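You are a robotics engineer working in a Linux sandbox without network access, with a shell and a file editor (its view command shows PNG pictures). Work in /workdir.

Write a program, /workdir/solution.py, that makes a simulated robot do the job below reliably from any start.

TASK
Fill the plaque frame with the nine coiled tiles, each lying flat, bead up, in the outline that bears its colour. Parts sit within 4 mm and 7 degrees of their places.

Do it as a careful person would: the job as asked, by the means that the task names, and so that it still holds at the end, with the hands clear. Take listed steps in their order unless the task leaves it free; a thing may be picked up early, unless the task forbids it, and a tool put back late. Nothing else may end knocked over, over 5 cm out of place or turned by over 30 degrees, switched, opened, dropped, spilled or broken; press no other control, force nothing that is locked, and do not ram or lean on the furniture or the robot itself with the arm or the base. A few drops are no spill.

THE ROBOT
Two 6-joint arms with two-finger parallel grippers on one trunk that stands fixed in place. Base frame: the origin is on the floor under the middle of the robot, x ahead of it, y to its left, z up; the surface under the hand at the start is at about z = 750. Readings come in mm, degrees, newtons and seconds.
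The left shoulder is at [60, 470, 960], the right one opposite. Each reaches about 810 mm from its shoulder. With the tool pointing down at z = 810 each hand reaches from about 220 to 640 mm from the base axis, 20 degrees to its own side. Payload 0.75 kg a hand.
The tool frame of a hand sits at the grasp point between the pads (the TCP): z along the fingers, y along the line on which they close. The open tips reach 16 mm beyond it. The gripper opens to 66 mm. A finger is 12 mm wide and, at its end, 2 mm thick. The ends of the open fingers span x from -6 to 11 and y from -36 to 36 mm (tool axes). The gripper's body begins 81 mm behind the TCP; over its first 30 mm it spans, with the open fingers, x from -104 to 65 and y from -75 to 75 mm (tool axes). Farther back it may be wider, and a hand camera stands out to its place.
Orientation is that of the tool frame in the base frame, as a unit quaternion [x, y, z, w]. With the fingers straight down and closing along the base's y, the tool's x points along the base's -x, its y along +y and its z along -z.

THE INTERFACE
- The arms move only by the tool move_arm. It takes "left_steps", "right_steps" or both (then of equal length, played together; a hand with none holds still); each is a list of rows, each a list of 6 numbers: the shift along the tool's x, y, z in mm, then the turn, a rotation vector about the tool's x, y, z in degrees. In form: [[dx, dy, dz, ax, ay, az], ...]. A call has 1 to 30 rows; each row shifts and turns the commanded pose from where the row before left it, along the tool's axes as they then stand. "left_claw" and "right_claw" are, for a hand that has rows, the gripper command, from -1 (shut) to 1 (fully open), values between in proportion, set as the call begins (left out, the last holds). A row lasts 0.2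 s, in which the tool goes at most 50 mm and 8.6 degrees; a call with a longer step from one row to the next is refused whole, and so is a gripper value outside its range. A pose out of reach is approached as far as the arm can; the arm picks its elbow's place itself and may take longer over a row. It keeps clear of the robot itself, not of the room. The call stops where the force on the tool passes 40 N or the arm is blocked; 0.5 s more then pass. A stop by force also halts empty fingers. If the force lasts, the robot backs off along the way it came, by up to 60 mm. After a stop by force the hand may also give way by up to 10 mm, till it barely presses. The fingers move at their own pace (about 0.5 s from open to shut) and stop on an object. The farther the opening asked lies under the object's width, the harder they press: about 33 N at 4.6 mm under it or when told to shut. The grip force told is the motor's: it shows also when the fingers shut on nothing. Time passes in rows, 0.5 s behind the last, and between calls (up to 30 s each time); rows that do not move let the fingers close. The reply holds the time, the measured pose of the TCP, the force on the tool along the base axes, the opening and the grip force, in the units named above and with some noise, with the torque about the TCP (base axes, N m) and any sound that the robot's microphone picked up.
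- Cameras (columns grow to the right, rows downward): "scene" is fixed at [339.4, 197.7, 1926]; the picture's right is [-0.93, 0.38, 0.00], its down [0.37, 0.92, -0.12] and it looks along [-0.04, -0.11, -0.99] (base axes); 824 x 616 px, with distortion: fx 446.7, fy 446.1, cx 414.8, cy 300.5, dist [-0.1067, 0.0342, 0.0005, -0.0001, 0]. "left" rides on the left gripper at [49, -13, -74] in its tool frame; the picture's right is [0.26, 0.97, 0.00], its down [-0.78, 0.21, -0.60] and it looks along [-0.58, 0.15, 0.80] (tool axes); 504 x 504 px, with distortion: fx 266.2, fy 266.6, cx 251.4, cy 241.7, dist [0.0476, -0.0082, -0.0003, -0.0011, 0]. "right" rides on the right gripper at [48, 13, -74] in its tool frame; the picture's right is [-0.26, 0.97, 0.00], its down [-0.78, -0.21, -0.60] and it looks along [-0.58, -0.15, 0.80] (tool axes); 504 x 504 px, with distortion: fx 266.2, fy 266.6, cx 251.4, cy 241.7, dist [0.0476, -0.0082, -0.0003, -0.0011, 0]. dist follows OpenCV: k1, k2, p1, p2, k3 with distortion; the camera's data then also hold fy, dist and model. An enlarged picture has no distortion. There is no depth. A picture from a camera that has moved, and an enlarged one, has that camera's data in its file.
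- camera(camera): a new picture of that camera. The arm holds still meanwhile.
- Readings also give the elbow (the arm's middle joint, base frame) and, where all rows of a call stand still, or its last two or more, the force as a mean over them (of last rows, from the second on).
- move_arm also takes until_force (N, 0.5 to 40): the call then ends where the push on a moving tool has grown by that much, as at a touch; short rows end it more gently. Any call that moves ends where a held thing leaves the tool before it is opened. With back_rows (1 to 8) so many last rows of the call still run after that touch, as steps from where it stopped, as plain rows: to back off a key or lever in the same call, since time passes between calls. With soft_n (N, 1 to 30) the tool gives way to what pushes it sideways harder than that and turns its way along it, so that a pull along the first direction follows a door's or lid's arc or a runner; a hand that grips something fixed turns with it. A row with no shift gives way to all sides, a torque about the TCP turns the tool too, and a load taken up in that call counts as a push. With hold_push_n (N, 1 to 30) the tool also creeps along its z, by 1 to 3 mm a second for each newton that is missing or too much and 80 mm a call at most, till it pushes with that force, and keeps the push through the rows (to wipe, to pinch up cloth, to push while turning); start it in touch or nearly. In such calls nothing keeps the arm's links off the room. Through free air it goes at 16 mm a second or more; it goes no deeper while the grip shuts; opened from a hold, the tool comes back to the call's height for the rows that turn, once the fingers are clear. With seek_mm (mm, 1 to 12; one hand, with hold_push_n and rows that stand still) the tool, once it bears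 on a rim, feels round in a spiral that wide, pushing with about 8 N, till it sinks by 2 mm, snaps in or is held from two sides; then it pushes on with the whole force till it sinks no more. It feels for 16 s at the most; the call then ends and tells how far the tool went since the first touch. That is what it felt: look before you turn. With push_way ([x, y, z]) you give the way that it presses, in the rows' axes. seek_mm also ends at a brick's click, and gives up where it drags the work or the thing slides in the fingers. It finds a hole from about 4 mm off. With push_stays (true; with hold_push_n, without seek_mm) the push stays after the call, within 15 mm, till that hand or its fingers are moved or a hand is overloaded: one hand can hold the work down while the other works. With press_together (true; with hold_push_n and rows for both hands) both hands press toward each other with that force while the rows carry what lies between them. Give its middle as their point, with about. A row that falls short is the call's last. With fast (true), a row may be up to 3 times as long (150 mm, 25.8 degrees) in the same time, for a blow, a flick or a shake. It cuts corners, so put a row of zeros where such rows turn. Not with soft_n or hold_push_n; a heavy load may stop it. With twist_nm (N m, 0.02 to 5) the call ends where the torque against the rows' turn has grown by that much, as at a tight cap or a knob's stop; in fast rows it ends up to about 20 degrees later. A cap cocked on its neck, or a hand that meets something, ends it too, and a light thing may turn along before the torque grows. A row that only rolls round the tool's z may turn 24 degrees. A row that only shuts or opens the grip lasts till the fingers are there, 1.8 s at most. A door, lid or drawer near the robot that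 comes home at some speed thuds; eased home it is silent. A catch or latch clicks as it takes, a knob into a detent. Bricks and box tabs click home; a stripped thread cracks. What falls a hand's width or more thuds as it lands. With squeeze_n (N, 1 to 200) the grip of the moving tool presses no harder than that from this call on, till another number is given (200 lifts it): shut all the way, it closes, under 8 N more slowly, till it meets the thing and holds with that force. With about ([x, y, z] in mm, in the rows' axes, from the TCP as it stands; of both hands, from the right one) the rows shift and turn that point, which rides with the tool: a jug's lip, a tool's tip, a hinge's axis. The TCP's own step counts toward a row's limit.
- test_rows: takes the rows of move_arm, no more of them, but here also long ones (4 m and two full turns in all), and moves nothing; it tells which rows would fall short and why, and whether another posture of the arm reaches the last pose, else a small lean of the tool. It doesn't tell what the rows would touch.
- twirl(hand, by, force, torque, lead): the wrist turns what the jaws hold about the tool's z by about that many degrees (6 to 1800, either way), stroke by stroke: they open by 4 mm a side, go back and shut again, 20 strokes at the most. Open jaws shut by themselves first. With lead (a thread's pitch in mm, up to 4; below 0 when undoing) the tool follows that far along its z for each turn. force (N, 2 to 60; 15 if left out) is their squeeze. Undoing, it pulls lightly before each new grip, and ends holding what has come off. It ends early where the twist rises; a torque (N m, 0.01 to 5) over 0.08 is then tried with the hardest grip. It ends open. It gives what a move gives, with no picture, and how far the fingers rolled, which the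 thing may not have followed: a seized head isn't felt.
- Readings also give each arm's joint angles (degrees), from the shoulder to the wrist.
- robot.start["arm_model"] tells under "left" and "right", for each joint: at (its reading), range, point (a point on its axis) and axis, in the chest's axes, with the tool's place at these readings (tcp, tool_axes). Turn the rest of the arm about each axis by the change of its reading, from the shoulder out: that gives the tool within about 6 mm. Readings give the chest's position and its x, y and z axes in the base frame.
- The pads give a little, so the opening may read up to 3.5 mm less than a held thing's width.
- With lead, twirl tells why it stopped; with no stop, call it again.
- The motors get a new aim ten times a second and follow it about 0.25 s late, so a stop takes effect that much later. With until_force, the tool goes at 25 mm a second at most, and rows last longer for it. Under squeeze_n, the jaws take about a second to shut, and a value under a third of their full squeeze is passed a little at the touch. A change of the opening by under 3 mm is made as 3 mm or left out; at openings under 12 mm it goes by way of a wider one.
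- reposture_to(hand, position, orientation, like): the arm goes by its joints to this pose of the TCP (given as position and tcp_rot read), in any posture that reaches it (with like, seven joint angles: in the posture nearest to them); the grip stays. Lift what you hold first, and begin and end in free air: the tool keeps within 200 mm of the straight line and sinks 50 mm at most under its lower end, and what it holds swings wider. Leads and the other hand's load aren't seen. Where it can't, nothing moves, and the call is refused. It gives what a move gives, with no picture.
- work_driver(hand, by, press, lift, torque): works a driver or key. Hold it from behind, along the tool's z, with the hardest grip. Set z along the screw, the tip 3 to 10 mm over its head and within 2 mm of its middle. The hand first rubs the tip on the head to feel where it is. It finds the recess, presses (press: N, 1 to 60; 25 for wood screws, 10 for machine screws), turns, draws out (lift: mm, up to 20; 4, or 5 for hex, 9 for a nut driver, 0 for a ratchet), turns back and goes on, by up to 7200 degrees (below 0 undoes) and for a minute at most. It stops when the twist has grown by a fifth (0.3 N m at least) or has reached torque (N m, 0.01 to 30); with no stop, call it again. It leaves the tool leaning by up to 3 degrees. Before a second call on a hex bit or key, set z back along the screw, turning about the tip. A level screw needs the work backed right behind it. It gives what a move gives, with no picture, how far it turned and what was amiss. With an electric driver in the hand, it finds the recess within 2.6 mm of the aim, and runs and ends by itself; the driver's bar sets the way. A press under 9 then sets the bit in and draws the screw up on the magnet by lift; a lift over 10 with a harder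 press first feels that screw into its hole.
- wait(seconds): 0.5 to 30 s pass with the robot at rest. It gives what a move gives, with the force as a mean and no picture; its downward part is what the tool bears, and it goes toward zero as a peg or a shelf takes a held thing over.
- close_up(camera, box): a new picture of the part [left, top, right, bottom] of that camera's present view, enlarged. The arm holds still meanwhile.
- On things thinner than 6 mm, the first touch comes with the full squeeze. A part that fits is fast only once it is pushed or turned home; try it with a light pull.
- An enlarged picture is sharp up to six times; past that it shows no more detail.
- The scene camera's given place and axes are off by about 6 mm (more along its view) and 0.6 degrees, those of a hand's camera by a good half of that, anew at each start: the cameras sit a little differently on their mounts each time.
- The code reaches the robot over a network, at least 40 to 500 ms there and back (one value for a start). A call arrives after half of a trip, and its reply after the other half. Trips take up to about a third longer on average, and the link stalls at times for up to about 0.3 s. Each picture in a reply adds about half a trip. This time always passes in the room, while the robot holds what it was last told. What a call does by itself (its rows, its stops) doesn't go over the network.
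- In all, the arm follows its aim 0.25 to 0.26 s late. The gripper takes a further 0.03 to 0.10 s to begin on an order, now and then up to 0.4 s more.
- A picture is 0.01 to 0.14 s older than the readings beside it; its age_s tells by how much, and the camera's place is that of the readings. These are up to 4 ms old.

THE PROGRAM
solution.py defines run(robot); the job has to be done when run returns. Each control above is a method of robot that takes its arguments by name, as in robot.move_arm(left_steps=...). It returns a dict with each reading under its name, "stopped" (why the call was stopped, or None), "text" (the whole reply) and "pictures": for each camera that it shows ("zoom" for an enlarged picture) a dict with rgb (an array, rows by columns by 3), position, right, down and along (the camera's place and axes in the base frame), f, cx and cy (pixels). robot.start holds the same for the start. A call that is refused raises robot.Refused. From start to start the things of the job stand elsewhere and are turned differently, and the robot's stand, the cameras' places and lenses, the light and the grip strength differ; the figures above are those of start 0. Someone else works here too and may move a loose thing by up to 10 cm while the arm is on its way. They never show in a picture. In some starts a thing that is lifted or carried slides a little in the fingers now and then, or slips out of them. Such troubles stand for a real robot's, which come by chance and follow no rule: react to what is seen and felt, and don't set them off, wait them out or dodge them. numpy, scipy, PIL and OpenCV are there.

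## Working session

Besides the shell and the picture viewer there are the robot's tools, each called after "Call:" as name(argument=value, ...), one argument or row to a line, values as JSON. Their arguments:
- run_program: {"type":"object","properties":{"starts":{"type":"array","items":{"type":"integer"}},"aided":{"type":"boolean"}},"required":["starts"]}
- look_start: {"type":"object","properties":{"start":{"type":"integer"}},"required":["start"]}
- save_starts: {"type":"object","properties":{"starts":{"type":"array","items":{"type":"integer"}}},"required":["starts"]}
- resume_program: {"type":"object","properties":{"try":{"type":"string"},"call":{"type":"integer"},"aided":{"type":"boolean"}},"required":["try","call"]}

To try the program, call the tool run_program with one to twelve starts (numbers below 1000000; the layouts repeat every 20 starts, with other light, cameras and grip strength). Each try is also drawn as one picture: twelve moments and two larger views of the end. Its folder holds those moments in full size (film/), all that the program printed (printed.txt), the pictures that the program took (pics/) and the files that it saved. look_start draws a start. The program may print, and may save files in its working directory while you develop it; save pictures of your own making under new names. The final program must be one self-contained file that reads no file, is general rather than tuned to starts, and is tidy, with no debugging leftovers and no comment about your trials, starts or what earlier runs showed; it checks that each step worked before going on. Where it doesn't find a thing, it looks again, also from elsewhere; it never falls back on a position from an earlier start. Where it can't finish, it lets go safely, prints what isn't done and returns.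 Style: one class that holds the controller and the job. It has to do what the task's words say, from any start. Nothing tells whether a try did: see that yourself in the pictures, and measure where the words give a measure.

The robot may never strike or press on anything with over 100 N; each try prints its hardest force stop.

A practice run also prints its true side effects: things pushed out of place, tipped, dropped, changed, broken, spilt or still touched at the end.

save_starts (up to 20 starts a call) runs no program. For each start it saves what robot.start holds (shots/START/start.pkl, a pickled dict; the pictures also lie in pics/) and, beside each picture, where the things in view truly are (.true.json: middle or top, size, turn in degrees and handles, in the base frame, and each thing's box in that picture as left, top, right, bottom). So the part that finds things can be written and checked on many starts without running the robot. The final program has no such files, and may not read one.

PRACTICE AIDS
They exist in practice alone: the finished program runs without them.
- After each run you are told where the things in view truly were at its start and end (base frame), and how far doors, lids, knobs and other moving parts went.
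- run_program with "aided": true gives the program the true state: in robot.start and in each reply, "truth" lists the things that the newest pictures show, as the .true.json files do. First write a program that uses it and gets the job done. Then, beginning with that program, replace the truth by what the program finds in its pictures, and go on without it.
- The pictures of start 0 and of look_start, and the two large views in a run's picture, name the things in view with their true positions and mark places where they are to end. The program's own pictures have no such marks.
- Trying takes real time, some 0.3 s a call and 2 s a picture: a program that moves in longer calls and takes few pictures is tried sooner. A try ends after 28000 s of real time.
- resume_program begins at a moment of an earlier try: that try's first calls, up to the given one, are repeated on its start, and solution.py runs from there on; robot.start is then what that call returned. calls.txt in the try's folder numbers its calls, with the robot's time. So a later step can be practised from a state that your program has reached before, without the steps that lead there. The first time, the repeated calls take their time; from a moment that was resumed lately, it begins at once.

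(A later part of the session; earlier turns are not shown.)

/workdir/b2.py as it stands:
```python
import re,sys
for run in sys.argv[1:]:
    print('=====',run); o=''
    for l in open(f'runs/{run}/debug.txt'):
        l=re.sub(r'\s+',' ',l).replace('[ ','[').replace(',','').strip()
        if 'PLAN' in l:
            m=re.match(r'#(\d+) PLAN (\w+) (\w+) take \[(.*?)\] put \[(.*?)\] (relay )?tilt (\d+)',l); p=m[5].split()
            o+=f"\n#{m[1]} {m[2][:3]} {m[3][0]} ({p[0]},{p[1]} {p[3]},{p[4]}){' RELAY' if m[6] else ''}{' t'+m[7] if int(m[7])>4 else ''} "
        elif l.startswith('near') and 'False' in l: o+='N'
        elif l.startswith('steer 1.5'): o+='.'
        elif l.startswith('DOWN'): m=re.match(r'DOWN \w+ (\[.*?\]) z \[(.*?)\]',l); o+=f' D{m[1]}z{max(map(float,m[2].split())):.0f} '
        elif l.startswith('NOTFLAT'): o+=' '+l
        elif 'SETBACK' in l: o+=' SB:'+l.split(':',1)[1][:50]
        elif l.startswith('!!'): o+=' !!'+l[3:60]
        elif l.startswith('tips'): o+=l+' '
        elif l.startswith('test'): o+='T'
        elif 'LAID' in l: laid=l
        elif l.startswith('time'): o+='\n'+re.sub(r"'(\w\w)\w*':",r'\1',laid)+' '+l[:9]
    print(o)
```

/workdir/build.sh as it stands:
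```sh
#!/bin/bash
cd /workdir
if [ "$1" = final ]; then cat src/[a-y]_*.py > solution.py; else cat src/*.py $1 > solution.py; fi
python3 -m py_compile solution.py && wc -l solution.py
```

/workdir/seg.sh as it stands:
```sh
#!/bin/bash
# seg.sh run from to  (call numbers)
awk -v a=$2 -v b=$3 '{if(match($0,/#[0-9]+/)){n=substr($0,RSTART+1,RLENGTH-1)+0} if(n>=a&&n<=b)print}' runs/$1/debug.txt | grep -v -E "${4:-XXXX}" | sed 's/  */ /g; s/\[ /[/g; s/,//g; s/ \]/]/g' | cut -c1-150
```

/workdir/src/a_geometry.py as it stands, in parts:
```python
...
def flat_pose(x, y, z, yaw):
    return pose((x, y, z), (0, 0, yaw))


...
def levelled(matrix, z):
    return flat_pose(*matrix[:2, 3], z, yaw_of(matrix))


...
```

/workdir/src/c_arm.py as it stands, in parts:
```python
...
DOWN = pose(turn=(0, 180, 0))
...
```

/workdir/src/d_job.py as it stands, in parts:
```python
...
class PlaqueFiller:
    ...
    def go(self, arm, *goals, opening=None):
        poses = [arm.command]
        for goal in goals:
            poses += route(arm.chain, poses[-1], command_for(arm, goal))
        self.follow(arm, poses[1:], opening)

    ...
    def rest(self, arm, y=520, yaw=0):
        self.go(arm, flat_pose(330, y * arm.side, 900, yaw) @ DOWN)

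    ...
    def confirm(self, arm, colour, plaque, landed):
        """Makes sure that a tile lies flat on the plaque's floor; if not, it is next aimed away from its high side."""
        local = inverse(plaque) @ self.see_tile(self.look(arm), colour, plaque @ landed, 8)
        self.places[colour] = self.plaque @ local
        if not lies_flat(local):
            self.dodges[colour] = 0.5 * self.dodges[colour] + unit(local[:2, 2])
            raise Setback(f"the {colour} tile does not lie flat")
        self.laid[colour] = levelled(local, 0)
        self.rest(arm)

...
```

```bash
cd /workdir && ./seg.sh 020_start18 179 216 "search_plaque|learn|near|PLQ" | sed -n '9,60p' | grep -v "fit_tile \(green\|beige\|pink\|brown\)"; echo; ./seg.sh 020_start1 194 230 "search_plaque|learn|near|PLQ" | sed -n '9,60p'| grep -v "fit_tile \(green\|beige\|pink\|brown\)"
```

```text
 #186 fit_tile blue score 0.77 sup 86 [289.17 -120.38 757.46 -0.9 -14.9 159.41] moved [1.12 0.05 0.17 -0.82 -0.89 -0.04]
 steer 8 [-0.4 -1.78 -2.55 -0.23 0.65 -0.15]
 steer 0 [0.66 0.46 2.09 -0.45 0.53 0.05]
 grip 0 10.3 [0.18 0.07 -0.27 -0.03 -0.13 0.17]
 seat blue [1.01 -0.21 0.08] room 1.96
 true [383.0 89.0 826.0] -85.0 2 [812.0 839.0]
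 #193 held blue score 0.69 sup 46 bead [-0.18 0.76 11.34] turned [0.21 0.01 -0.82] 0.3
 #193 held blue score 0.70 sup 45 bead [-0.17 0.26 11.18] turned [-2.98 0.06 -0.81] 8
 #193 plaque score 0.74 sup 169 [368.67 41.68 758.21 -0.68 -0.33 -86.06] moved [-0.2 -1.38 0.21 -0.68 -0.33 -0.09]
 true [382.0 92.0 812.0] -86.0 1 [799.0 825.0]
 #195 held blue score 0.71 sup 46 bead [-0.14 0.76 11.17] turned [-0.02 0. 0.02] 0.3
 #195 held blue score 0.72 sup 45 bead [-0.11 0.26 11.06] turned [-2.99 -0.09 -0.81] 8
 #195 plaque score 0.74 sup 174 [369.04 42.67 757.77 -0.29 -0.11 -86.] moved [0.47 0.04 -0.02 0.09 0.1 0.03]
 steer 22 [-2.2 0.71 -0.95 0.53 0.08 -0.]
 steer 11 [-0.06 0. -1.49 0.47 0.22 -0.06]
 true [375.0 92.0 786.0] -86.0 0 [773.0 799.0]
 #198 held blue score 0.73 sup 46 bead [-0.11 0.76 11.08] turned [0.01 0. -0.07] 0.3
 #198 held blue score 0.74 sup 45 bead [-0.05 0.25 11.01] turned [-2.98 -0.28 -0.81] 8
 #198 plaque score 0.73 sup 188 [369.31 43.16 757.47 -0.43 0.14 -86.06] moved [0.27 0.49 -0.3 -0.13 0.25 -0.06]
 steer 6 [1.25 0.22 0.6 0.59 -0.02 0.06]
 steer 1.5 [0.18 0.23 1.17 0.35 -0.16 0.09]
 touch [1.34 -1.24 5.08 0.37 -0.48 -0.63] [-4.8 5.6 9.1]
 true [373.0 90.0 774.0] -84.0 6 [758.0 790.0]
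 #203 held blue score 0.76 sup 48 bead [0.98 0.32 11.15] turned [0.78 0.03 -2.86] 0.3
 #203 held blue score 0.76 sup 48 bead [0.96 0.13 10.96] turned [-1.18 0.39 -0.36] 8
 DOWN blue [3.5 1.2 2.5] z [6.1 5.8 6.3 6.5] room -0.66
 grip 38.0 38.4 [-1.46 1.03 -4.59 0.32 0.42 0.39]
 true [373.0 91.0 770.0] -83.0 0 [758.0 783.0]
 #206 fit_tile blue score 0.57 sup 120 [365.1 99.61 760.43 3.08 0.73 -83.27] moved [-1.75 -1.52 -2.79 3.41 1.18 0.34]
 #206 fit_tile blue score 0.57 sup 120 [365.09 99.62 760.43 3.1 0.8 -83.27] moved [-1.76 -1.52 -2.8 3.1 0.79 0.33]
#206 SETBACK <run_path>.Setback: the blue tile is not where it was
 #211 plaque score 0.83 sup 218 [368.89 43.04 757.96 0.04 0.14 -85.97] moved [0.02 -0.01 -0.04 0.04 0.14 0.]
 #214 fit_tile blue score 0.87 sup 128 [366.16 102. 756.94 -2.25 -0.48 -83.52] moved [-0.59 -0.95 -1.06 -2.24 -0.55 -3.52]
 #214 fit_tile blue score 0.33 sup 127 [367.67 104.09 757.69 -1.91 0.97 96.13] moved [0.92 1.14 -0.31 -1.94 0.9 -3.86]
#214 LAID {'green': [1.1 -1.0 0.0] 'beige': [-0.5 1.0 -0.0] 'pink': [1.0 0.9 0.2] 'brown': [-0.1 -1.0 0.2]} known 9
 seat blue [1.01 -0.23 0.07] room 1.94
#215 PLAN blue left take [364 103 784 -2 0 -123] put [363 104 785 0 0 -126] tilt 2
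 true [373.0 91.0 770.0] -83.0 0 [758.0 783.0]

 steer 0 [3.59 1.19 10.07 -1.77 -1.01 -0.48]
 true [351.0 -69.0 770.0] -180.0 0 [758.0 783.0]
 #204 fit_tile blue score 0.86 sup 100 [359.53 -78.72 757.64 0.66 -1.23 179.67] moved [0.03 -0.12 0.16 -1.3 -0.51 -0.23]
 steer 30 [0.9 1.15 0.39 0.36 0.17 0.09]
 steer 17 [1.58 -2.44 1.85 0.02 -0.21 -0.4]
 true [351.0 -69.0 770.0] -180.0 0 [758.0 783.0]
 #207 fit_tile blue score 0.86 sup 90 [359.96 -78.23 757.37 2.01 -0.68 179.89] moved [0.06 0.37 -0.31 1.34 0.55 0.23]
 steer 8 [-0.76 -0.64 -1.16 -1.33 -0.55 -0.38]
 steer 0 [-1.11 1.46 -0.17 -1.32 -0.53 -0.32]
 grip 0 10.2 [-0.51 0.29 -2.4 -0. 0. -0.01]
 seat blue [1.04 -0.07 0.01] room 2.01
 true [445.0 143.0 819.0] -89.0 2 [805.0 832.0]
 #214 held blue score 0.68 sup 48 bead [2.92 0.4 9.44] turned [0.02 0. -0.08] 0.3
 #214 held blue score 0.73 sup 48 bead [2.9 0.2 8.51] turned [-1.72 1.88 -0.61] 8
 #214 plaque score 0.80 sup 257 [443.39 77.31 757.87 -0.41 -0.58 -89.55] moved [0.18 -0.38 -0.13 -0.41 -0.58 -0.08]
 true [443.0 148.0 816.0] -89.0 2 [802.0 829.0]
 #216 held blue score 0.73 sup 48 bead [3.14 0.48 8.72] turned [-0. 0. -0.02] 0.3
 #216 held blue score 0.76 sup 48 bead [3.14 0.21 7.98] turned [-1.83 1.5 -0.64] 8
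 #216 plaque score 0.80 sup 257 [443.14 77.78 757.79 -0.22 -0.21 -89.52] moved [-0.02 0.12 0.04 0.03 0.15 -0.01]
 steer 22 [0.34 1.27 -0.6 0.02 -0.14 0.07]
 steer 11 [0.53 -0.41 -0.85 -0.01 -0.12 0.04]
 true [439.0 145.0 788.0] -89.0 2 [775.0 802.0]
 #219 held blue score 0.77 sup 48 bead [3.31 0.54 8.15] turned [0. 0. -0.04] 0.3
 #219 plaque score 0.79 sup 211 [443.18 77.94 758.07 -0.13 -0.06 -89.51] moved [0.05 0.16 0.28 0.08 0.15 0.01]
 steer 6 [0.44 1.03 0.06 -0.11 -0.26 0.06]
 steer 1.5 [-0.24 0.2 -0.77 -0.12 -0.25 0.05]
 touch [1.08 0.3 4.18 -0.28 -0.69 0.24] [-0.4 -1.1 8.7]
 true [437.0 145.0 775.0] -88.0 4 [761.0 790.0]
 #223 held blue score 0.80 sup 48 bead [3.67 0.41 7.5] turned [0.22 -0.01 -0.79] 0.3
 DOWN blue [2.3 2.5 1.1] z [5.6 5.9 6.2 5.9] room -0.93
 grip 38.0 38.4 [-0. -0.3 0.1 0.02 -0. -0.11]
 true [437.0 145.0 770.0] -87.0 0 [758.0 783.0]
 #226 fit_tile blue score 0.77 sup 121 [444.02 138.07 758.46 2.49 0.82 -87.74] moved [-1.38 0.92 -5.36 2.98 1.38 0.69]
 FLAT 2.8 0.5
 CONF [1.4 1.1 0.5 -0.8 2.6 1.8]
 #229 plaque score 0.86 sup 189 [443.21 77.68 758.12 -0.12 -0.06 -89.48] moved [0.01 -0. 0.12 -0.12 -0.06 -0.01]
 #229 fit_tile blue score 0.82 sup 125 [444.45 137.82 757.99 0. -0. -87.56] moved [0.43 0.03 -0.01 0. -0. 0.16]
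#229 LAID {'green': [0.5 -1.1 -0.1] 'beige': [1.1 1.1 0.1] 'pink': [1.2 0.6 0.1] 'brown': [-0.6 -0.7 -0.2] 'blue': [1.3 1.5 1.9]} known 9
 seat purple [1.36 -0.63 0.09] room 1.19
```

```bash
cd /workdir && python3 - <<'E'
def sub(f,a,b):
    s=open(f).read(); assert s.count(a)==1,(f,a,s.count(a)); open(f,'w').write(s.replace(a,b))
d='src/d_job.py'
sub(d,"colour, plaque @ landed, 8)","colour, plaque @ levelled(landed, 1.5), 8)")
sub(d,"        self.go(arm, flat_pose(330, y * arm.side, 900, yaw) @ DOWN)","        self.go(arm, flat_pose(self.plaque[0, 3] if arm.held else 330, y * arm.side, 900, yaw) @ DOWN)")
E
./build.sh
```

```text
1565 solution.py
```

Call:
run_program(
  starts=[20,22,25,26,28,31,32,33],
)

```text
start 20: the program ran to its end; ended at 673 s after 428 calls; force stops 0; side effects: none; picture: runs/021_start20/film.png
truly, at the start (base frame, mm): plaque frame middle [351.0, 87.0, 758.0], turned -93.0 degrees; coiled tile middle [384.0, 549.0, 771.0], turned -123.0 degrees; coiled tile middle [249.0, -325.0, 770.0], turned 18.0 degrees; coiled tile middle [384.0, 263.0, 770.0], turned 76.0 degrees; coiled tile middle [424.0, -155.0, 770.0], turned -164.0 degrees; coiled tile middle [250.0, 484.0, 770.0], turned 160.0 degrees; coiled tile middle [435.0, -292.0, 768.0], turned -141.0 degrees; coiled tile middle [220.0, 258.0, 770.0], turned -153.0 degrees; coiled tile middle [278.0, -207.0, 770.0], turned -138.0 degrees; coiled tile middle [377.0, 384.0, 770.0], turned 91.0 degrees; black ribbon middle [467.0, 101.0, 751.0], its own corners [[447.0, 311.0, 751.0], [447.0, -102.0, 751.0], [517.0, -177.0, 751.0], [488.0, 402.0, 751.0]], 100% lying open; tile board middle [325.0, -208.0, 754.0], turned -90.0 degrees; bare cardboard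 frame middle [535.0, -55.0, 752.0], turned -82.0 degrees; bare cardboard frame middle [530.0, 75.0, 752.0], turned -95.0 degrees; fully wound handle middle [535.0, -305.0, 754.0], turned -22.0 degrees; loose twine end middle [523.0, -491.0, 752.0]
truly, at the end (base frame, mm): plaque frame middle [346.0, 86.0, 758.0], turned -94.0 degrees; coiled tile middle [309.0, 148.0, 770.0], turned -94.0 degrees; coiled tile middle [303.0, 91.0, 770.0], turned -94.0 degrees; coiled tile middle [299.0, 29.0, 770.0], turned -94.0 degrees; coiled tile middle [351.0, 145.0, 770.0], turned -94.0 degrees; coiled tile middle [348.0, 82.0, 771.0], turned -94.0 degrees; coiled tile middle [341.0, 26.0, 770.0], turned -94.0 degrees; coiled tile middle [394.0, 140.0, 770.0], turned -94.0 degrees; coiled tile middle [390.0, 81.0, 770.0], turned -93.0 degrees; coiled tile middle [385.0, 24.0, 770.0], turned -94.0 degrees
truly, parts that move: loaded glue stick slides from -28 (shut) to 72 (open) mm: 0 at the start, 0 to 0 on the way, 0 at the end; glue gun trigger turns from 0 (shut) to 20 (open) degrees: -0 at the start, -0 to -0 on the way, -0 at the end; wire stand turns from 105 (shut) to 0 (open) degrees: 0 at the start, 0 to 0 on the way, 0 at the end
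Setback: the white tile does not lie flat.
All nine tiles lie in their outlines.

start 22: the program ran to its end; ended at 637 s after 422 calls; force stops 0; side effects: none; picture: runs/021_start22/film.png
truly, at the start (base frame, mm): plaque frame middle [329.0, 164.0, 758.0], turned -83.0 degrees; coiled tile middle [379.0, 595.0, 770.0], turned -157.0 degrees; coiled tile middle [247.0, -276.0, 770.0], turned 83.0 degrees; coiled tile middle [372.0, 345.0, 770.0], turned 35.0 degrees; coiled tile middle [385.0, -324.0, 769.0], turned 5.0 degrees; coiled tile middle [246.0, 527.0, 770.0], turned -68.0 degrees; coiled tile middle [347.0, -209.0, 770.0], turned -33.0 degrees; coiled tile middle [255.0, 330.0, 770.0], turned 2.0 degrees; coiled tile middle [253.0, -83.0, 770.0], turned 37.0 degrees; coiled tile middle [362.0, 452.0, 770.0], turned 92.0 degrees; black ribbon middle [467.0, 151.0, 751.0], its own corners [[447.0, 361.0, 751.0], [447.0, -52.0, 751.0], [517.0, -127.0, 751.0], [488.0, 452.0, 751.0]], 100% lying open; bare cardboard frame middle [535.0, -5.0, 752.0], turned -82.0 degrees; tile board middle [341.0, -158.0, 754.0], turned -89.0 degrees; bare cardboard frame middle [530.0, 125.0, 752.0], turned -95.0 degrees; twine rosette middle [615.0, -10.0, 753.0], turned -90.0 degrees; loaded glue stick middle [625.0, 249.0, 883.0], slid to 0.0 (shut -28.0, open 72.0)
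truly, at the end (base frame, mm): plaque frame middle [327.0, 170.0, 758.0], turned -82.0 degrees; coiled tile middle [278.0, 223.0, 770.0], turned -82.0 degrees; coiled tile middle [284.0, 165.0, 771.0], turned -82.0 degrees; coiled tile middle [293.0, 105.0, 771.0], turned -82.0 degrees; coiled tile middle [319.0, 228.0, 770.0], turned -82.0 degrees; coiled tile middle [327.0, 171.0, 770.0], turned -83.0 degrees; coiled tile middle [335.0, 111.0, 770.0], turned -83.0 degrees; coiled tile middle [363.0, 233.0, 771.0], turned -82.0 degrees; coiled tile middle [371.0, 177.0, 770.0], turned -82.0 degrees; coiled tile middle [378.0, 119.0, 771.0], turned -82.0 degrees; lining cloth middle [-129.0, -959.0, 766.0], its own corners [[-289.0, -1079.0, 766.0], [10.0, -1092.0, 767.0], [26.0, -848.0, 766.0], [-272.0, -836.0, 766.0]], 100% lying open; sewing desk lid middle [346.0, -1011.0, 759.0], turned to -0.0 degrees (shut 0.0, open 100.0)
truly, parts that move: loaded glue stick slides from -28 (shut) to 72 (open) mm: 0 at the start, 0 to 0 on the way, 0 at the end; sewing desk lid turns from 0 (shut) to 100 (open) degrees: -0 at the start, -0 to -0 on the way, -0 at the end; glue gun trigger turns from 0 (shut) to 20 (open) degrees: -0 at the start, -0 to -0 on the way, -0 at the end
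All nine tiles lie in their outlines.

start 25: the program ran to its end; ended at 865 s after 538 calls; force stops 0; side effects: none; picture: runs/021_start25/film.png
truly, at the start (base frame, mm): plaque frame middle [423.0, 145.0, 758.0], turned -103.0 degrees; coiled tile middle [490.0, 561.0, 770.0], turned 10.0 degrees; coiled tile middle [345.0, -247.0, 770.0], turned 129.0 degrees; coiled tile middle [487.0, 350.0, 770.0], turned -177.0 degrees; coiled tile middle [482.0, -46.0, 770.0], turned 39.0 degrees; coiled tile middle [353.0, 602.0, 770.0], turned 168.0 degrees; coiled tile middle [500.0, -308.0, 770.0], turned -120.0 degrees; coiled tile middle [358.0, 341.0, 770.0], turned 79.0 degrees; coiled tile middle [376.0, -132.0, 770.0], turned -121.0 degrees; coiled tile middle [390.0, 476.0, 770.0], turned 130.0 degrees; tile board middle [438.0, -160.0, 754.0], turned -89.0 degrees; black ribbon middle [567.0, 151.0, 751.0], its own corners [[547.0, 361.0, 751.0], [547.0, -52.0, 751.0], [617.0, -127.0, 751.0], [588.0, 452.0, 751.0]], 100% lying open; bare cardboard frame middle [630.0, 125.0, 752.0], turned -95.0 degrees; bare cardboard frame middle [635.0, -5.0, 752.0], turned -82.0 degrees; loaded glue stick middle [725.0, 249.0, 883.0], slid to 0.0 (shut -28.0, open 72.0)
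truly, at the end (base frame, mm): plaque frame middle [425.0, 146.0, 758.0], turned -104.0 degrees; coiled tile middle [399.0, 214.0, 770.0], turned -104.0 degrees; coiled tile middle [383.0, 157.0, 771.0], turned -104.0 degrees; coiled tile middle [370.0, 98.0, 771.0], turned -104.0 degrees; coiled tile middle [438.0, 204.0, 771.0], turned -104.0 degrees; coiled tile middle [425.0, 145.0, 771.0], turned -103.0 degrees; coiled tile middle [411.0, 88.0, 771.0], turned -104.0 degrees; coiled tile middle [481.0, 188.0, 770.0], turned -103.0 degrees; coiled tile middle [467.0, 133.0, 770.0], turned -102.0 degrees; coiled tile middle [453.0, 79.0, 770.0], turned -104.0 degrees; lining cloth middle [-29.0, -959.0, 766.0], its own corners [[-189.0, -1079.0, 766.0], [110.0, -1092.0, 767.0], [126.0, -848.0, 766.0], [-172.0, -836.0, 766.0]], 100% lying open
truly, parts that move: loaded glue stick slides from -28 (shut) to 72 (open) mm: 0 at the start, 0 to 0 on the way, 0 at the end; glue gun trigger turns from 0 (shut) to 20 (open) degrees: -0 at the start, -0 to -0 on the way, -0 at the end; wire stand turns from 105 (shut) to 0 (open) degrees: 0 at the start, 0 to 0 on the way, 0 at the end
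Setback: the blue tile is not where it was.
Setback: the blue tile does not lie flat.
All nine tiles lie in their outlines.

start 26: the program ran to its end; ended at 956 s after 548 calls; force stops 0; side effects: none; picture: runs/021_start26/film.png
truly, at the start (base frame, mm): plaque frame middle [404.0, 165.0, 758.0], turned -85.0 degrees; coiled tile middle [431.0, 650.0, 770.0], turned -86.0 degrees; coiled tile middle [339.0, -258.0, 770.0], turned 96.0 degrees; coiled tile middle [531.0, 619.0, 769.0], turned -165.0 degrees; coiled tile middle [488.0, -76.0, 770.0], turned 20.0 degrees; coiled tile middle [355.0, 553.0, 770.0], turned 0.0 degrees; coiled tile middle [481.0, -263.0, 770.0], turned -71.0 degrees; coiled tile middle [413.0, 358.0, 770.0], turned 58.0 degrees; coiled tile middle [361.0, -77.0, 770.0], turned 53.0 degrees; coiled tile middle [484.0, 459.0, 770.0], turned -162.0 degrees; tile board middle [427.0, -130.0, 754.0], turned -90.0 degrees; fully wound handle middle [635.0, -205.0, 754.0], turned -22.0 degrees; black ribbon middle [567.0, 202.0, 751.0], its own corners [[547.0, 412.0, 751.0], [547.0, -2.0, 751.0], [617.0, -77.0, 751.0], [588.0, 502.0, 751.0]], 100% lying open; loose twine end middle [623.0, -390.0, 752.0]; bare cardboard frame middle [635.0, 45.0, 752.0], turned -82.0 degrees; bare cardboard frame middle [630.0, 175.0, 752.0], turned -95.0 degrees
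truly, at the end (base frame, mm): plaque frame middle [418.0, 161.0, 758.0], turned -85.0 degrees; coiled tile middle [371.0, 218.0, 770.0], turned -85.0 degrees; coiled tile middle [375.0, 160.0, 770.0], turned -85.0 degrees; coiled tile middle [380.0, 99.0, 770.0], turned -86.0 degrees; coiled tile middle [412.0, 221.0, 770.0], turned -85.0 degrees; coiled tile middle [418.0, 162.0, 771.0], turned -86.0 degrees; coiled tile middle [423.0, 103.0, 770.0], turned -85.0 degrees; coiled tile middle [457.0, 223.0, 770.0], turned -85.0 degrees; coiled tile middle [461.0, 167.0, 770.0], turned -86.0 degrees; coiled tile middle [465.0, 106.0, 770.0], turned -85.0 degrees; lining cloth middle [-28.0, -909.0, 766.0], its own corners [[-188.0, -1029.0, 766.0], [110.0, -1042.0, 767.0], [127.0, -798.0, 766.0], [-172.0, -786.0, 766.0]], 100% lying open; bead jar middle [150.0, -1130.0, 813.0], turned -90.0 degrees; sewing desk top drawer middle [25.0, -940.0, 645.0], slid to 0.0 (shut 0.0, open 340.0)
truly, parts that move: sewing desk top drawer slides from 0 (shut) to 340 (open) mm: 0 at the start, 0 to 0 on the way, 0 at the end; loaded glue stick slides from -28 (shut) to 72 (open) mm: 0 at the start, 0 to 0 on the way, 0 at the end; glue gun trigger turns from 0 (shut) to 20 (open) degrees: -0 at the start, -0 to -0 on the way, -0 at the end; wire stand turns from 105 (shut) to 0 (open) degrees: 0 at the start, 0 to 0 on the way, 0 at the end
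Setback: the fingers did not get to the white bead.
Setback: the white tile is not where it was.
All nine tiles lie in their outlines.

start 28: the program ran to its end; ended at 736 s after 390 calls; force stops 0; side effects: none; picture: runs/021_start28/film.png
truly, at the start (base frame, mm): plaque frame middle [383.0, 128.0, 758.0], turned -90.0 degrees; coiled tile middle [462.0, 545.0, 770.0], turned 11.0 degrees; coiled tile middle [383.0, -227.0, 770.0], turned -84.0 degrees; coiled tile middle [457.0, 312.0, 770.0], turned 63.0 degrees; coiled tile middle [421.0, -80.0, 770.0], turned 96.0 degrees; coiled tile middle [358.0, 589.0, 770.0], turned 29.0 degrees; coiled tile middle [470.0, -175.0, 770.0], turned -153.0 degrees; coiled tile middle [321.0, 303.0, 770.0], turned 40.0 degrees; coiled tile middle [283.0, -58.0, 770.0], turned 167.0 degrees; coiled tile middle [447.0, 464.0, 770.0], turned -161.0 degrees; tile board middle [375.0, -158.0, 754.0], turned -90.0 degrees; black ribbon middle [517.0, 151.0, 751.0], its own corners [[497.0, 361.0, 751.0], [497.0, -52.0, 751.0], [567.0, -127.0, 751.0], [538.0, 452.0, 751.0]], 100% lying open; bare cardboard frame middle [580.0, 125.0, 752.0], turned -95.0 degrees; loaded glue stick middle [675.0, 249.0, 883.0], slid to 0.0 (shut -28.0, open 72.0); bare cardboard frame middle [585.0, -5.0, 752.0], turned -82.0 degrees; fully wound handle middle [585.0, -255.0, 754.0], turned -22.0 degrees
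truly, at the end (base frame, mm): plaque frame middle [385.0, 128.0, 758.0], turned -91.0 degrees; coiled tile middle [344.0, 189.0, 770.0], turned -91.0 degrees; coiled tile middle [342.0, 131.0, 771.0], turned -90.0 degrees; coiled tile middle [340.0, 70.0, 771.0], turned -91.0 degrees; coiled tile middle [385.0, 188.0, 770.0], turned -91.0 degrees; coiled tile middle [386.0, 129.0, 771.0], turned -91.0 degrees; coiled tile middle [384.0, 69.0, 770.0], turned -91.0 degrees; coiled tile middle [430.0, 185.0, 771.0], turned -91.0 degrees; coiled tile middle [429.0, 128.0, 771.0], turned -91.0 degrees; coiled tile middle [426.0, 69.0, 770.0], turned -90.0 degrees; lining cloth middle [-79.0, -959.0, 766.0], its own corners [[-239.0, -1079.0, 766.0], [60.0, -1092.0, 767.0], [76.0, -848.0, 766.0], [-222.0, -836.0, 766.0]], 100% lying open
truly, parts that move: loaded glue stick slides from -28 (shut) to 72 (open) mm: 0 at the start, 0 to 0 on the way, 0 at the end; glue gun trigger turns from 0 (shut) to 20 (open) degrees: -0 at the start, -0 to -0 on the way, -0 at the end; wire stand turns from 105 (shut) to 0 (open) degrees: 0 at the start, 0 to 0 on the way, 0 at the end
All nine tiles lie in their outlines.

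start 31: the program ran to its end; ended at 796 s after 480 calls; force stops 0; side effects: none; picture: runs/021_start31/film.png
truly, at the start (base frame, mm): plaque frame middle [345.0, 170.0, 758.0], turned -91.0 degrees; coiled tile middle [465.0, 647.0, 770.0], turned -67.0 degrees; coiled tile middle [270.0, -237.0, 770.0], turned 38.0 degrees; coiled tile middle [423.0, 382.0, 770.0], turned -102.0 degrees; coiled tile middle [411.0, -107.0, 770.0], turned 75.0 degrees; coiled tile middle [353.0, 601.0, 770.0], turned 8.0 degrees; coiled tile middle [412.0, -205.0, 770.0], turned -129.0 degrees; coiled tile middle [293.0, 457.0, 770.0], turned -121.0 degrees; coiled tile middle [293.0, -97.0, 770.0], turned -11.0 degrees; coiled tile middle [428.0, 480.0, 770.0], turned 92.0 degrees; tile board middle [364.0, -143.0, 754.0], turned -90.0 degrees; black ribbon middle [517.0, 201.0, 751.0], its own corners [[497.0, 411.0, 751.0], [497.0, -2.0, 751.0], [567.0, -77.0, 751.0], [538.0, 502.0, 751.0]], 100% lying open; fully wound handle middle [585.0, -205.0, 754.0], turned -22.0 degrees; bare cardboard frame middle [580.0, 175.0, 752.0], turned -95.0 degrees; bare cardboard frame middle [585.0, 45.0, 752.0], turned -82.0 degrees; loose twine end middle [573.0, -391.0, 752.0]
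truly, at the end (base frame, mm): plaque frame middle [344.0, 168.0, 758.0], turned -90.0 degrees; coiled tile middle [303.0, 228.0, 770.0], turned -90.0 degrees; coiled tile middle [301.0, 171.0, 770.0], turned -89.0 degrees; coiled tile middle [301.0, 109.0, 770.0], turned -90.0 degrees; coiled tile middle [343.0, 228.0, 770.0], turned -90.0 degrees; coiled tile middle [346.0, 167.0, 770.0], turned -92.0 degrees; coiled tile middle [343.0, 109.0, 771.0], turned -91.0 degrees; coiled tile middle [389.0, 225.0, 770.0], turned -90.0 degrees; coiled tile middle [388.0, 168.0, 770.0], turned -90.0 degrees; coiled tile middle [387.0, 110.0, 771.0], turned -90.0 degrees; lining cloth middle [-78.0, -909.0, 766.0], its own corners [[-239.0, -1029.0, 766.0], [60.0, -1042.0, 767.0], [76.0, -798.0, 766.0], [-222.0, -786.0, 766.0]], 100% lying open; bead jar middle [100.0, -1130.0, 813.0], turned -90.0 degrees; sewing desk lid middle [396.0, -961.0, 759.0], turned to -0.0 degrees (shut 0.0, open 100.0)
truly, parts that move: sewing desk lid turns from 0 (shut) to 100 (open) degrees: -0 at the start, -0 to -0 on the way, -0 at the end; loaded glue stick slides from -28 (shut) to 72 (open) mm: 0 at the start, 0 to 0 on the way, 0 at the end; glue gun trigger turns from 0 (shut) to 20 (open) degrees: -0 at the start, -0 to -0 on the way, -0 at the end; wire stand turns from 105 (shut) to 0 (open) degrees: 0 at the start, 0 to 0 on the way, 0 at the end
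Setback: the blue tile does not lie flat.
All nine tiles lie in their outlines.

start 32: the program ran to its end; ended at 601 s after 388 calls; force stops 0; side effects: none; picture: runs/021_start32/film.png
truly, at the start (base frame, mm): plaque frame middle [368.0, 138.0, 758.0], turned -85.0 degrees; coiled tile middle [455.0, 570.0, 770.0], turned 53.0 degrees; coiled tile middle [265.0, -289.0, 768.0], turned 73.0 degrees; coiled tile middle [460.0, 310.0, 770.0], turned 37.0 degrees; coiled tile middle [457.0, -79.0, 770.0], turned 132.0 degrees; coiled tile middle [313.0, 520.0, 770.0], turned 170.0 degrees; coiled tile middle [423.0, -303.0, 770.0], turned -131.0 degrees; coiled tile middle [283.0, 390.0, 770.0], turned -147.0 degrees; coiled tile middle [359.0, -183.0, 770.0], turned -28.0 degrees; coiled tile middle [435.0, 406.0, 770.0], turned 15.0 degrees; tile board middle [367.0, -156.0, 754.0], turned -89.0 degrees; black ribbon middle [517.0, 152.0, 751.0], its own corners [[497.0, 362.0, 751.0], [497.0, -52.0, 751.0], [567.0, -127.0, 751.0], [538.0, 452.0, 751.0]], 100% lying open; bare cardboard frame middle [585.0, -5.0, 752.0], turned -82.0 degrees; bare cardboard frame middle [580.0, 125.0, 752.0], turned -95.0 degrees; twine rosette middle [665.0, -10.0, 753.0], turned -90.0 degrees; fully wound handle middle [585.0, -255.0, 754.0], turned -22.0 degrees
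truly, at the end (base frame, mm): plaque frame middle [369.0, 136.0, 758.0], turned -85.0 degrees; coiled tile middle [323.0, 192.0, 771.0], turned -85.0 degrees; coiled tile middle [328.0, 131.0, 770.0], turned -86.0 degrees; coiled tile middle [333.0, 73.0, 770.0], turned -85.0 degrees; coiled tile middle [364.0, 194.0, 771.0], turned -83.0 degrees; coiled tile middle [372.0, 134.0, 770.0], turned -86.0 degrees; coiled tile middle [374.0, 77.0, 770.0], turned -86.0 degrees; coiled tile middle [408.0, 197.0, 770.0], turned -85.0 degrees; coiled tile middle [414.0, 138.0, 770.0], turned -85.0 degrees; coiled tile middle [416.0, 81.0, 770.0], turned -85.0 degrees; lining cloth middle [-78.0, -959.0, 766.0], its own corners [[-238.0, -1079.0, 766.0], [60.0, -1092.0, 767.0], [77.0, -848.0, 766.0], [-222.0, -836.0, 766.0]], 100% lying open
truly, parts that move: loaded glue stick slides from -28 (shut) to 72 (open) mm: 0 at the start, 0 to 0 on the way, 0 at the end; glue gun trigger turns from 0 (shut) to 20 (open) degrees: -0 at the start, -0 to -0 on the way, -0 at the end; wire stand turns from 105 (shut) to 0 (open) degrees: 0 at the start, 0 to 0 on the way, 0 at the end
All nine tiles lie in their outlines.

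start 33: the program ran to its end; ended at 665 s after 387 calls; force stops 0; side effects: none; picture: runs/021_start33/film.png
truly, at the start (base frame, mm): plaque frame middle [312.0, 181.0, 758.0], turned -90.0 degrees; coiled tile middle [271.0, 637.0, 770.0], turned 11.0 degrees; coiled tile middle [239.0, -164.0, 770.0], turned 94.0 degrees; coiled tile middle [424.0, 361.0, 770.0], turned -58.0 degrees; coiled tile middle [376.0, 0.0, 770.0], turned -135.0 degrees; coiled tile middle [287.0, 543.0, 770.0], turned -103.0 degrees; coiled tile middle [366.0, -245.0, 770.0], turned 94.0 degrees; coiled tile middle [316.0, 392.0, 770.0], turned 3.0 degrees; coiled tile middle [266.0, 0.0, 770.0], turned -27.0 degrees; coiled tile middle [390.0, 508.0, 770.0], turned -90.0 degrees; tile board middle [307.0, -129.0, 754.0], turned -89.0 degrees; black ribbon middle [467.0, 202.0, 751.0], its own corners [[447.0, 412.0, 751.0], [447.0, -2.0, 751.0], [517.0, -77.0, 751.0], [488.0, 502.0, 751.0]], 100% lying open; bare cardboard frame middle [530.0, 175.0, 752.0], turned -95.0 degrees; loaded glue stick middle [625.0, 299.0, 883.0], slid to 0.0 (shut -28.0, open 72.0); bare cardboard frame middle [535.0, 45.0, 752.0], turned -82.0 degrees; glue gun middle [640.0, 231.0, 827.0], turned -78.0 degrees
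truly, at the end (base frame, mm): plaque frame middle [312.0, 182.0, 758.0], turned -89.0 degrees; coiled tile middle [270.0, 241.0, 770.0], turned -89.0 degrees; coiled tile middle [268.0, 183.0, 771.0], turned -89.0 degrees; coiled tile middle [269.0, 122.0, 770.0], turned -89.0 degrees; coiled tile middle [312.0, 241.0, 771.0], turned -87.0 degrees; coiled tile middle [314.0, 181.0, 771.0], turned -88.0 degrees; coiled tile middle [312.0, 122.0, 771.0], turned -89.0 degrees; coiled tile middle [355.0, 240.0, 770.0], turned -89.0 degrees; coiled tile middle [356.0, 182.0, 770.0], turned -89.0 degrees; coiled tile middle [355.0, 125.0, 770.0], turned -88.0 degrees; lining cloth middle [-128.0, -909.0, 766.0], its own corners [[-288.0, -1029.0, 766.0], [10.0, -1042.0, 767.0], [27.0, -798.0, 766.0], [-272.0, -786.0, 766.0]], 100% lying open; sewing desk lid middle [346.0, -961.0, 759.0], turned to -0.0 degrees (shut 0.0, open 100.0)
truly, parts that move: loaded glue stick slides from -28 (shut) to 72 (open) mm: 0 at the start, 0 to 0 on the way, 0 at the end; sewing desk lid turns from 0 (shut) to 100 (open) degrees: -0 at the start, -0 to -0 on the way, -0 at the end; glue gun trigger turns from 0 (shut) to 20 (open) degrees: -0 at the start, -0 to -0 on the way, -0 at the end; wire stand turns from 105 (shut) to 0 (open) degrees: 0 at the start, 0 to 0 on the way, 0 at the end
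Setback: the white tile is not where it was.
All nine tiles lie in their outlines.
```

```bash
cd /workdir && ls runs/021_start26 runs/021_start26/film | head -30; python3 b2.py 021_start25 021_start26 021_start33 021_start20 021_start31 | grep -v "^#[0-9]* [a-z]* [lr] ([^)]*) \(t[0-9]* \)\?N*\. D\[[^]]*\]z-\?[0-4] $"; grep PLQ runs/021_start26/debug.txt | tr -d ' PLQ\n'
```

```text
runs/021_start26:
calls.txt
debug.txt
film
film.png
pics
printed.txt
rec.pkl
solution.py

runs/021_start26/film:
00_0s.png
01_36s.png
02_88s.png
03_123s.png
04_182s.png
05_264s.png
06_384s.png
07_509s.png
08_633s.png
09_710s.png
10_836s.png
11_956s.png
===== 021_start25
tips [-3.24 -1.38 3.33] 0.78 tips [2.75 -2.84 -3. ] 0.64 
#159 blu r (331,9 -3,-15) RELAY N
#213 pur r (334,-15 0,0) RELAY 
#273 yel r (334,-16 0,0) RELAY 
#322 whi r (332,8 0,-8) RELAY 
#342 whi l (405,85 0,0) t17 ... D[-0. 1.9 -0.3]z6 
#384 blu l (437,203 0,0) . D[2.8 2.2 4.3]z5  SB: the blue tile is not where it was
#420 blu l (437,203 0,0) . D[1.8 0.1 0.4]z2  NOTFLAT 0.8 4.7 SB: the blue tile does not lie flat
#537 LAID {be [2.9 0.4 0.8] gr [0.9 -0.4 -0.1] pi [1.2 0.8 0.1] br [-1.0 -1.4 0.1] pu [1.9 -0.2 1.9] ye [0.2 -1.3 -0.1] bl [-0.9 -1.7 -0.0] wh [1.1 0.8 0.1] re [0.9 -0.6 0.5]} known 9 time 961.
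===== 021_start26
tips [-0.89 -0.2 7. ] 0.79 tips [1.18 1.09 1.67] 0.52 tips [1.18 0.89 1.67] 0.59 
#39 bei l (458,237 0,0) N.. D[0.1 -3.4 -0.5]z0 
#164 pur r (344,-4 8,0) RELAY N
#216 blu r (341,1 -3,-8) RELAY N
#269 yel r (388,-9 1,-8) RELAY 
#374 pin l (476,108 3,-7) . D[-1.1 -1.6 0. ]z1 TT
#406 whi r (388,-8 0,-8) RELAY 
#428 whi l (430,104 7,-5) NNNNNNNN SB: the fingers did not get to the white bead
#453 whi l (430,104 7,-5)  SB: the white tile is not where it was
#468 whi r (388,-9 1,-8) RELAY 
#492 whi l (429,106 2,-8) . D[-0.4 0.7 -0.6]z5 
#546 LAID {be [-0.9 0.1 -0.0] gr [0.1 0.1 -0.8] br [-1.0 -1.4 0.1] pu [-2.1 0.2 -0.3] bl [-0.9 -1.7 0.0] ye [-1.5 -0.9 0.5] pi [1.1 0.6 0.2] wh [0.4 0.9 0.9] re [-1.2 -1.0 -0.4]} known 9 time 996.
===== 021_start33
tips [-0.4 0.29 6.67] 0.75 tips [3.72 -2.75 1.67] 0.42 tips [3.92 -2.75 2. ] 0.47 tips [3.92 -2.75 2. ] 0.55 
#184 blu l (307,241 4,-7) . D[2.6 1.3 2.4]z5 
#213 yel r (258,-19 7,4) RELAY N
#275 whi r (272,-6 0,0) RELAY 
#295 whi l (307,120 0,0)  SB: the white tile is not where it was
#309 whi r (272,-6 0,0) RELAY 
#385 LAID {gr [0.8 -1.2 0.3] be [-1.0 0.8 -0.0] pi [0.2 0.3 1.1] br [-1.2 -1.0 0.1] pu [-0.4 0.8 -0.1] bl [-0.0 0.2 2.4] ye [-1.2 -1.4 -0.0] wh [1.0 0.1 0.1] re [0.5 0.9 0.8]} known 9 time 727.
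===== 021_start20
tips [-3.72 0.2 -0. ] 0.77 tips [-3.44 -1.18 3.67] 0.57 
#87 pin l (383,15 -8,1) N.. D[-0.6 -0.9 0. ]z1 
#184 blu r (271,-94 0,0) RELAY N
#244 pur r (273,-98 0,0) RELAY 
#295 whi r (331,21 2,-8) t8 N. D[-1.7 3.6 1. ]z6  NOTFLAT 8.3 3.1 SB: the white tile does not lie flat
#354 yel r (294,80 15,2) NN.. D[-2.6 1.5 1. ]z5 
#394 red l (340,84 -2,-8) N. D[3.3 0.6 1.2]z5 
#426 LAID {gr [0.8 -1.2 -0.0] pi [0.9 0.9 0.1] br [-1.0 -1.2 -0.4] be [-0.9 0.7 -0.3] bl [-1.1 0.2 -0.5] pu [0.6 0.7 0.6] wh [0.9 -0.1 0.0] ye [-1.3 -1.4 -0.0] re [2.6 1.1 -0.1]} known 9 time 782.
===== 021_start31
tips [-0.98 -0.98 -3. ] 0.79 tips [3.15 -2.15 3. ] 0.39 tips [3.24 -2.15 3.33] 0.55 tips [3.24 -2.26 3.67] 0.64 
#106 pin l (381,99 0,0) N.. D[-2.7 -1. 0.2]z3 
#172 pur r (310,-31 0,0) RELAY N
#233 blu r (302,-33 0,0) RELAY 
#255 blu l (335,223 4,-7) NN. D[0.2 -0.3 0.4]z2  NOTFLAT 4.1 0.6 SB: the blue tile does not lie flat
#341 whi r (304,-30 0,0) RELAY 
#391 yel r (303,-30 0,0) RELAY 
#412 yel l (289,165 8,-1) N. D[-0.1 1.7 1.7]z5 
#442 red l (336,165 0,0) .. D[0.6 2.4 0.7]z9 
#478 LAID {gr [0.5 -1.4 -0.0] be [-0.7 1.0 0.1] pi [0.2 1.0 0.1] br [-1.0 -1.0 0.4] pu [-0.3 0.8 0.5] bl [-1.1 -1.6 -0.1] wh [0.9 -0.3 -0.2] ye [-2.3 -0.8 0.8] re [1.0 1.0 -1.4]} known 9 time 862.
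[-0.20.0.1][1.55.20.8][0.1-0.-0.][-0.1-0.20.1][-0.0.0.][0.11.4-0.3][0.0.0.][-0.3-0.3-0.][0.0.-0.][-0.3-1.3-0.4][1.43.9-0.][1.63.2-0.1][0.51.1-0.][-0.-0.0.][0.0.-0.][0.0.0.][0.0.-0.][0.-0.0.][-0.0.-0.][-0.0.0.]
```

```bash
cd /workdir && ./seg.sh 021_start26 420 466 "search_plaque|PLQ|fit_tile (green|beige|pink|brown|purple|blue|yellow)|seat" | cut -c1-140 | head -42; echo; ./seg.sh 021_start33 290 308 "search_plaque|PLQ|fit_tile (green|beige|pink|brown|purple|blue|yellow)|seat" | cut -c1-140
```

```text
 #426 fit_tile white score 0.91 sup 146 [393.25 -9.52 753.4 -0.1 -0.79 -159.67] moved [1.32 -1.43 -1.1 -0.1 -0.79 -0.22]
 #427 plaque score 0.90 sup 141 [429.34 168.63 757.87 0.06 -0.18 -85.51] moved [-0.03 0.02 -0.13 0.06 -0.18 0.01]
#427 LAID {'beige': [-0.8 0.1 -0.0] 'green': [0.4 0.3 -0.4] 'brown': [-0.9 -1.4 0.1] 'purple': [-2.1 0.2 -0.3] 'blue': [-0.8 -1.7 0.1] 'yell
#428 PLAN white left take [389 -8 780 -3 -8 -144] put [430 104 784 7 -5 -81] tilt 1
 #431 fit_tile white score 0.85 sup 109 [400.91 -43.13 759.76 -0.59 0.22 -169.97] moved [7.65 -33.61 6.36 -0.44 0.94 -10.3]
 learn left miss [-7.65 33.61 -6.36 0.44 -0.94 10.3] -> [-7.65 33.61 -6.36 0.44 -0.94 10.3] E [0.7 0.1 0.1 -1.6 -2.5 -0.3 6.4 7.4 -0.1 -0.1 
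 near 45 False [-33.16 13.97 -8.3 0.37 -0.64 10.23]
 #433 fit_tile white score 0.87 sup 133 [408.94 -81.74 759.37 -1.31 0.14 -176.81] moved [8.03 -38.61 -0.39 -0.74 -0.19 -6.84]
 learn left miss [-15.69 72.22 -5.97 1.11 -0.71 17.15] -> [-15.69 72.22 -5.97 1.11 -0.71 17.15] E [0.7 0.1 0.1 -1.6 -2.5 -0.3 6.4 7.4 -0.1 -
 near 45 False [-37. 14.89 -0.37 0.94 -0.39 6.86]
 #435 fit_tile white score 0.89 sup 143 [408.99 -81.94 759.61 -1.28 -0.43 -176.8] moved [0.05 -0.2 0.24 0.03 -0.57 0.02]
 learn left miss [-15.74 72.42 -6.21 0.99 -0.15 17.14] -> [-15.74 72.42 -6.21 0.99 -0.15 17.14] E [0.7 0.1 0.1 -1.6 -2.5 -0.3 6.4 7.4 -0.1 -
 near 45 False [-26.84 1.89 -5.25 -0.53 0.43 0.18]
 #437 fit_tile white score 0.88 sup 143 [409.17 -81.79 759.45 -1.58 -0.18 -176.76] moved [0.17 0.15 -0.16 -0.3 0.24 0.03]
 learn left miss [-15.91 72.27 -6.05 1.33 -0.35 17.11] -> [-15.91 72.27 -6.05 1.33 -0.35 17.11] E [0.7 0.1 0.1 -1.6 -2.5 -0.3 6.4 7.4 -0.1 -
 near 45 False [-24.06 -0.3 -6.99 -0.79 -0.48 -0.29]
 #439 fit_tile white score 0.88 sup 144 [408.85 -81.85 759.56 -1.49 -0.12 -176.74] moved [-0.32 -0.06 0.11 0.09 0.06 0.02]
 learn left miss [-15.6 72.33 -6.16 1.24 -0.42 17.09] -> [-15.6 72.33 -6.16 1.24 -0.42 17.09] E [0.7 0.1 0.1 -1.6 -2.5 -0.3 6.4 7.4 -0.1 -0.
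 near 45 False [-26.31 1.62 -5.63 -0.31 -0.25 -0.13]
 #441 fit_tile white score 0.89 sup 142 [409.12 -81.82 759.56 -1.31 -0.29 -176.76] moved [0.27 0.03 0. 0.18 -0.17 -0.02]
 learn left miss [-15.86 72.3 -6.16 1.04 -0.29 17.1] -> [-15.86 72.3 -6.16 1.04 -0.29 17.1] E [0.7 0.1 0.1 -1.6 -2.5 -0.3 6.4 7.4 -0.1 -0.1 
 near 45 False [-27.35 1.39 -10.26 -0.45 0.03 -0.15]
 #443 fit_tile white score 0.89 sup 145 [409.02 -81.96 759.2 -1.3 0.04 -176.85] moved [-0.1 -0.14 -0.37 0.01 0.33 -0.09]
 learn left miss [-15.77 72.44 -5.8 1.08 -0.61 17.19] -> [-15.77 72.44 -5.8 1.08 -0.61 17.19] E [0.7 0.1 0.1 -1.6 -2.5 -0.3 6.4 7.4 -0.1 -0.
 near 45 False [-32.64 -1.36 -13.11 0.91 0.58 0.04]
 #445 fit_tile white score 0.89 sup 142 [408.84 -81.49 759.5 -1.52 0.15 -176.77] moved [-0.18 0.47 0.3 -0.22 0.11 0.07]
 learn left miss [-15.58 71.97 -6.1 1.32 -0.69 17.12] -> [-15.58 71.97 -6.1 1.32 -0.69 17.12] E [0.7 0.1 0.1 -1.6 -2.5 -0.3 6.4 7.4 -0.1 -0.
 near 45 False [-30.52 0.31 -17.54 1.27 0.54 0.13]
#445 SETBACK <run_path>.Setback: the fingers did not get to the white bead
 #452 plaque score 0.90 sup 141 [429.34 168.63 757.87 0.07 -0.18 -85.52] moved [0. -0. -0.13 0.07 -0.18 -0.02]
#452 LAID {'beige': [-0.9 0.1 -0.0] 'green': [0.4 0.3 -0.4] 'brown': [-0.9 -1.4 0.1] 'purple': [-2.1 0.2 -0.3] 'blue': [-0.8 -1.7 0.1] 'yell
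#453 PLAN white left take [389 -8 780 -3 -8 -144] put [430 104 784 7 -5 -81] tilt 1
 #456 fit_tile white score 0.23 sup 117 [405.06 -41.22 772.36 4.68 0.1 -173.38] moved [11.81 -31.7 18.97 4.84 1.43 -13.68]
 #456 fit_tile white score 0.23 sup 118 [404.99 -41.24 772.28 4.66 0.46 -173.54] moved [11.74 -31.72 18.88 4.58 1.02 -13.87]
#456 SETBACK <run_path>.Setback: the white tile is not where it was
 #463 plaque score 0.90 sup 141 [429.35 168.63 757.88 0.07 -0.2 -85.51] moved [0.01 -0. -0.12 0.07 -0.2 0.01]
 #466 fit_tile white score 0.90 sup 145 [408.78 -81.75 754.55 -0.2 -0.96 -176.61] moved [-1.07 -1.1 -3.45 -0.19 -0.97 -0.61]
 #466 fit_tile white score 0.24 sup 141 [409.96 -83.97 757.75 1.11 -10.38 11.84] moved [0.11 -3.32 -0.25 0.4 -10.44 7.82]
#466 LAID {'beige': [-0.8 0.1 -0.0] 'green': [0.4 0.3 -0.4] 'brown': [-0.9 -1.4 0.1] 'purple': [-2.1 0.2 -0.3] 'blue': [-0.8 -1.7 0.1] 'yell

 #293 fit_tile white score 0.93 sup 149 [268.72 -4.32 755.8 -0.24 -0.28 3.04] moved [-4.05 3.35 -0.27 -0.25 -0.27 2.58]
 #294 plaque score 0.90 sup 141 [310.92 181.88 758.1 -0. 0.09 -89.43] moved [-0.01 0. 0.1 -0. 0.09 -0.]
#294 LAID {'green': [0.9 -1.2 0.3] 'beige': [-1.0 0.8 0.0] 'pink': [-0.2 -0.2 1.6] 'brown': [-1.2 -1.0 0.1] 'purple': [-0.4 0.8 -0.1] 'blue'
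#295 PLAN white left take [269 -6 783 0 0 -21] put [307 120 785 0 0 -125] tilt 0
 #297 fit_tile white score 0.13 sup 144 [243.65 12.71 774.2 2.56 4.13 18.03] moved [-25.06 17.02 18.4 3.29 4.08 14.99]
 #297 fit_tile white score 0.13 sup 145 [246.11 12.72 773.89 2.57 4.66 17.95] moved [-22.61 17.04 18.09 3.16 4.3 14.9]
#297 SETBACK <run_path>.Setback: the white tile is not where it was
 #303 plaque score 0.90 sup 141 [310.92 181.88 758.09 -0. 0.09 -89.42] moved [0. -0. 0.09 -0. 0.09 0.]
 #307 fit_tile white score 0.91 sup 149 [302.41 -76.14 756.39 0.09 -0.77 -2.5] moved [0.46 -0.89 -1.61 0.1 -0.77 -2.5]
 #307 fit_tile white score 0.32 sup 144 [300.44 -71.11 759.43 18.25 19.6 164.86] moved [-1.51 4.14 1.43 15.55 21.89 -14.86]
#307 LAID {'green': [0.9 -1.2 0.3] 'beige': [-1.0 0.8 -0.0] 'pink': [-0.2 -0.2 1.6] 'brown': [-1.2 -1.1 0.1] 'purple': [-0.4 0.8 -0.1] 'blue
```

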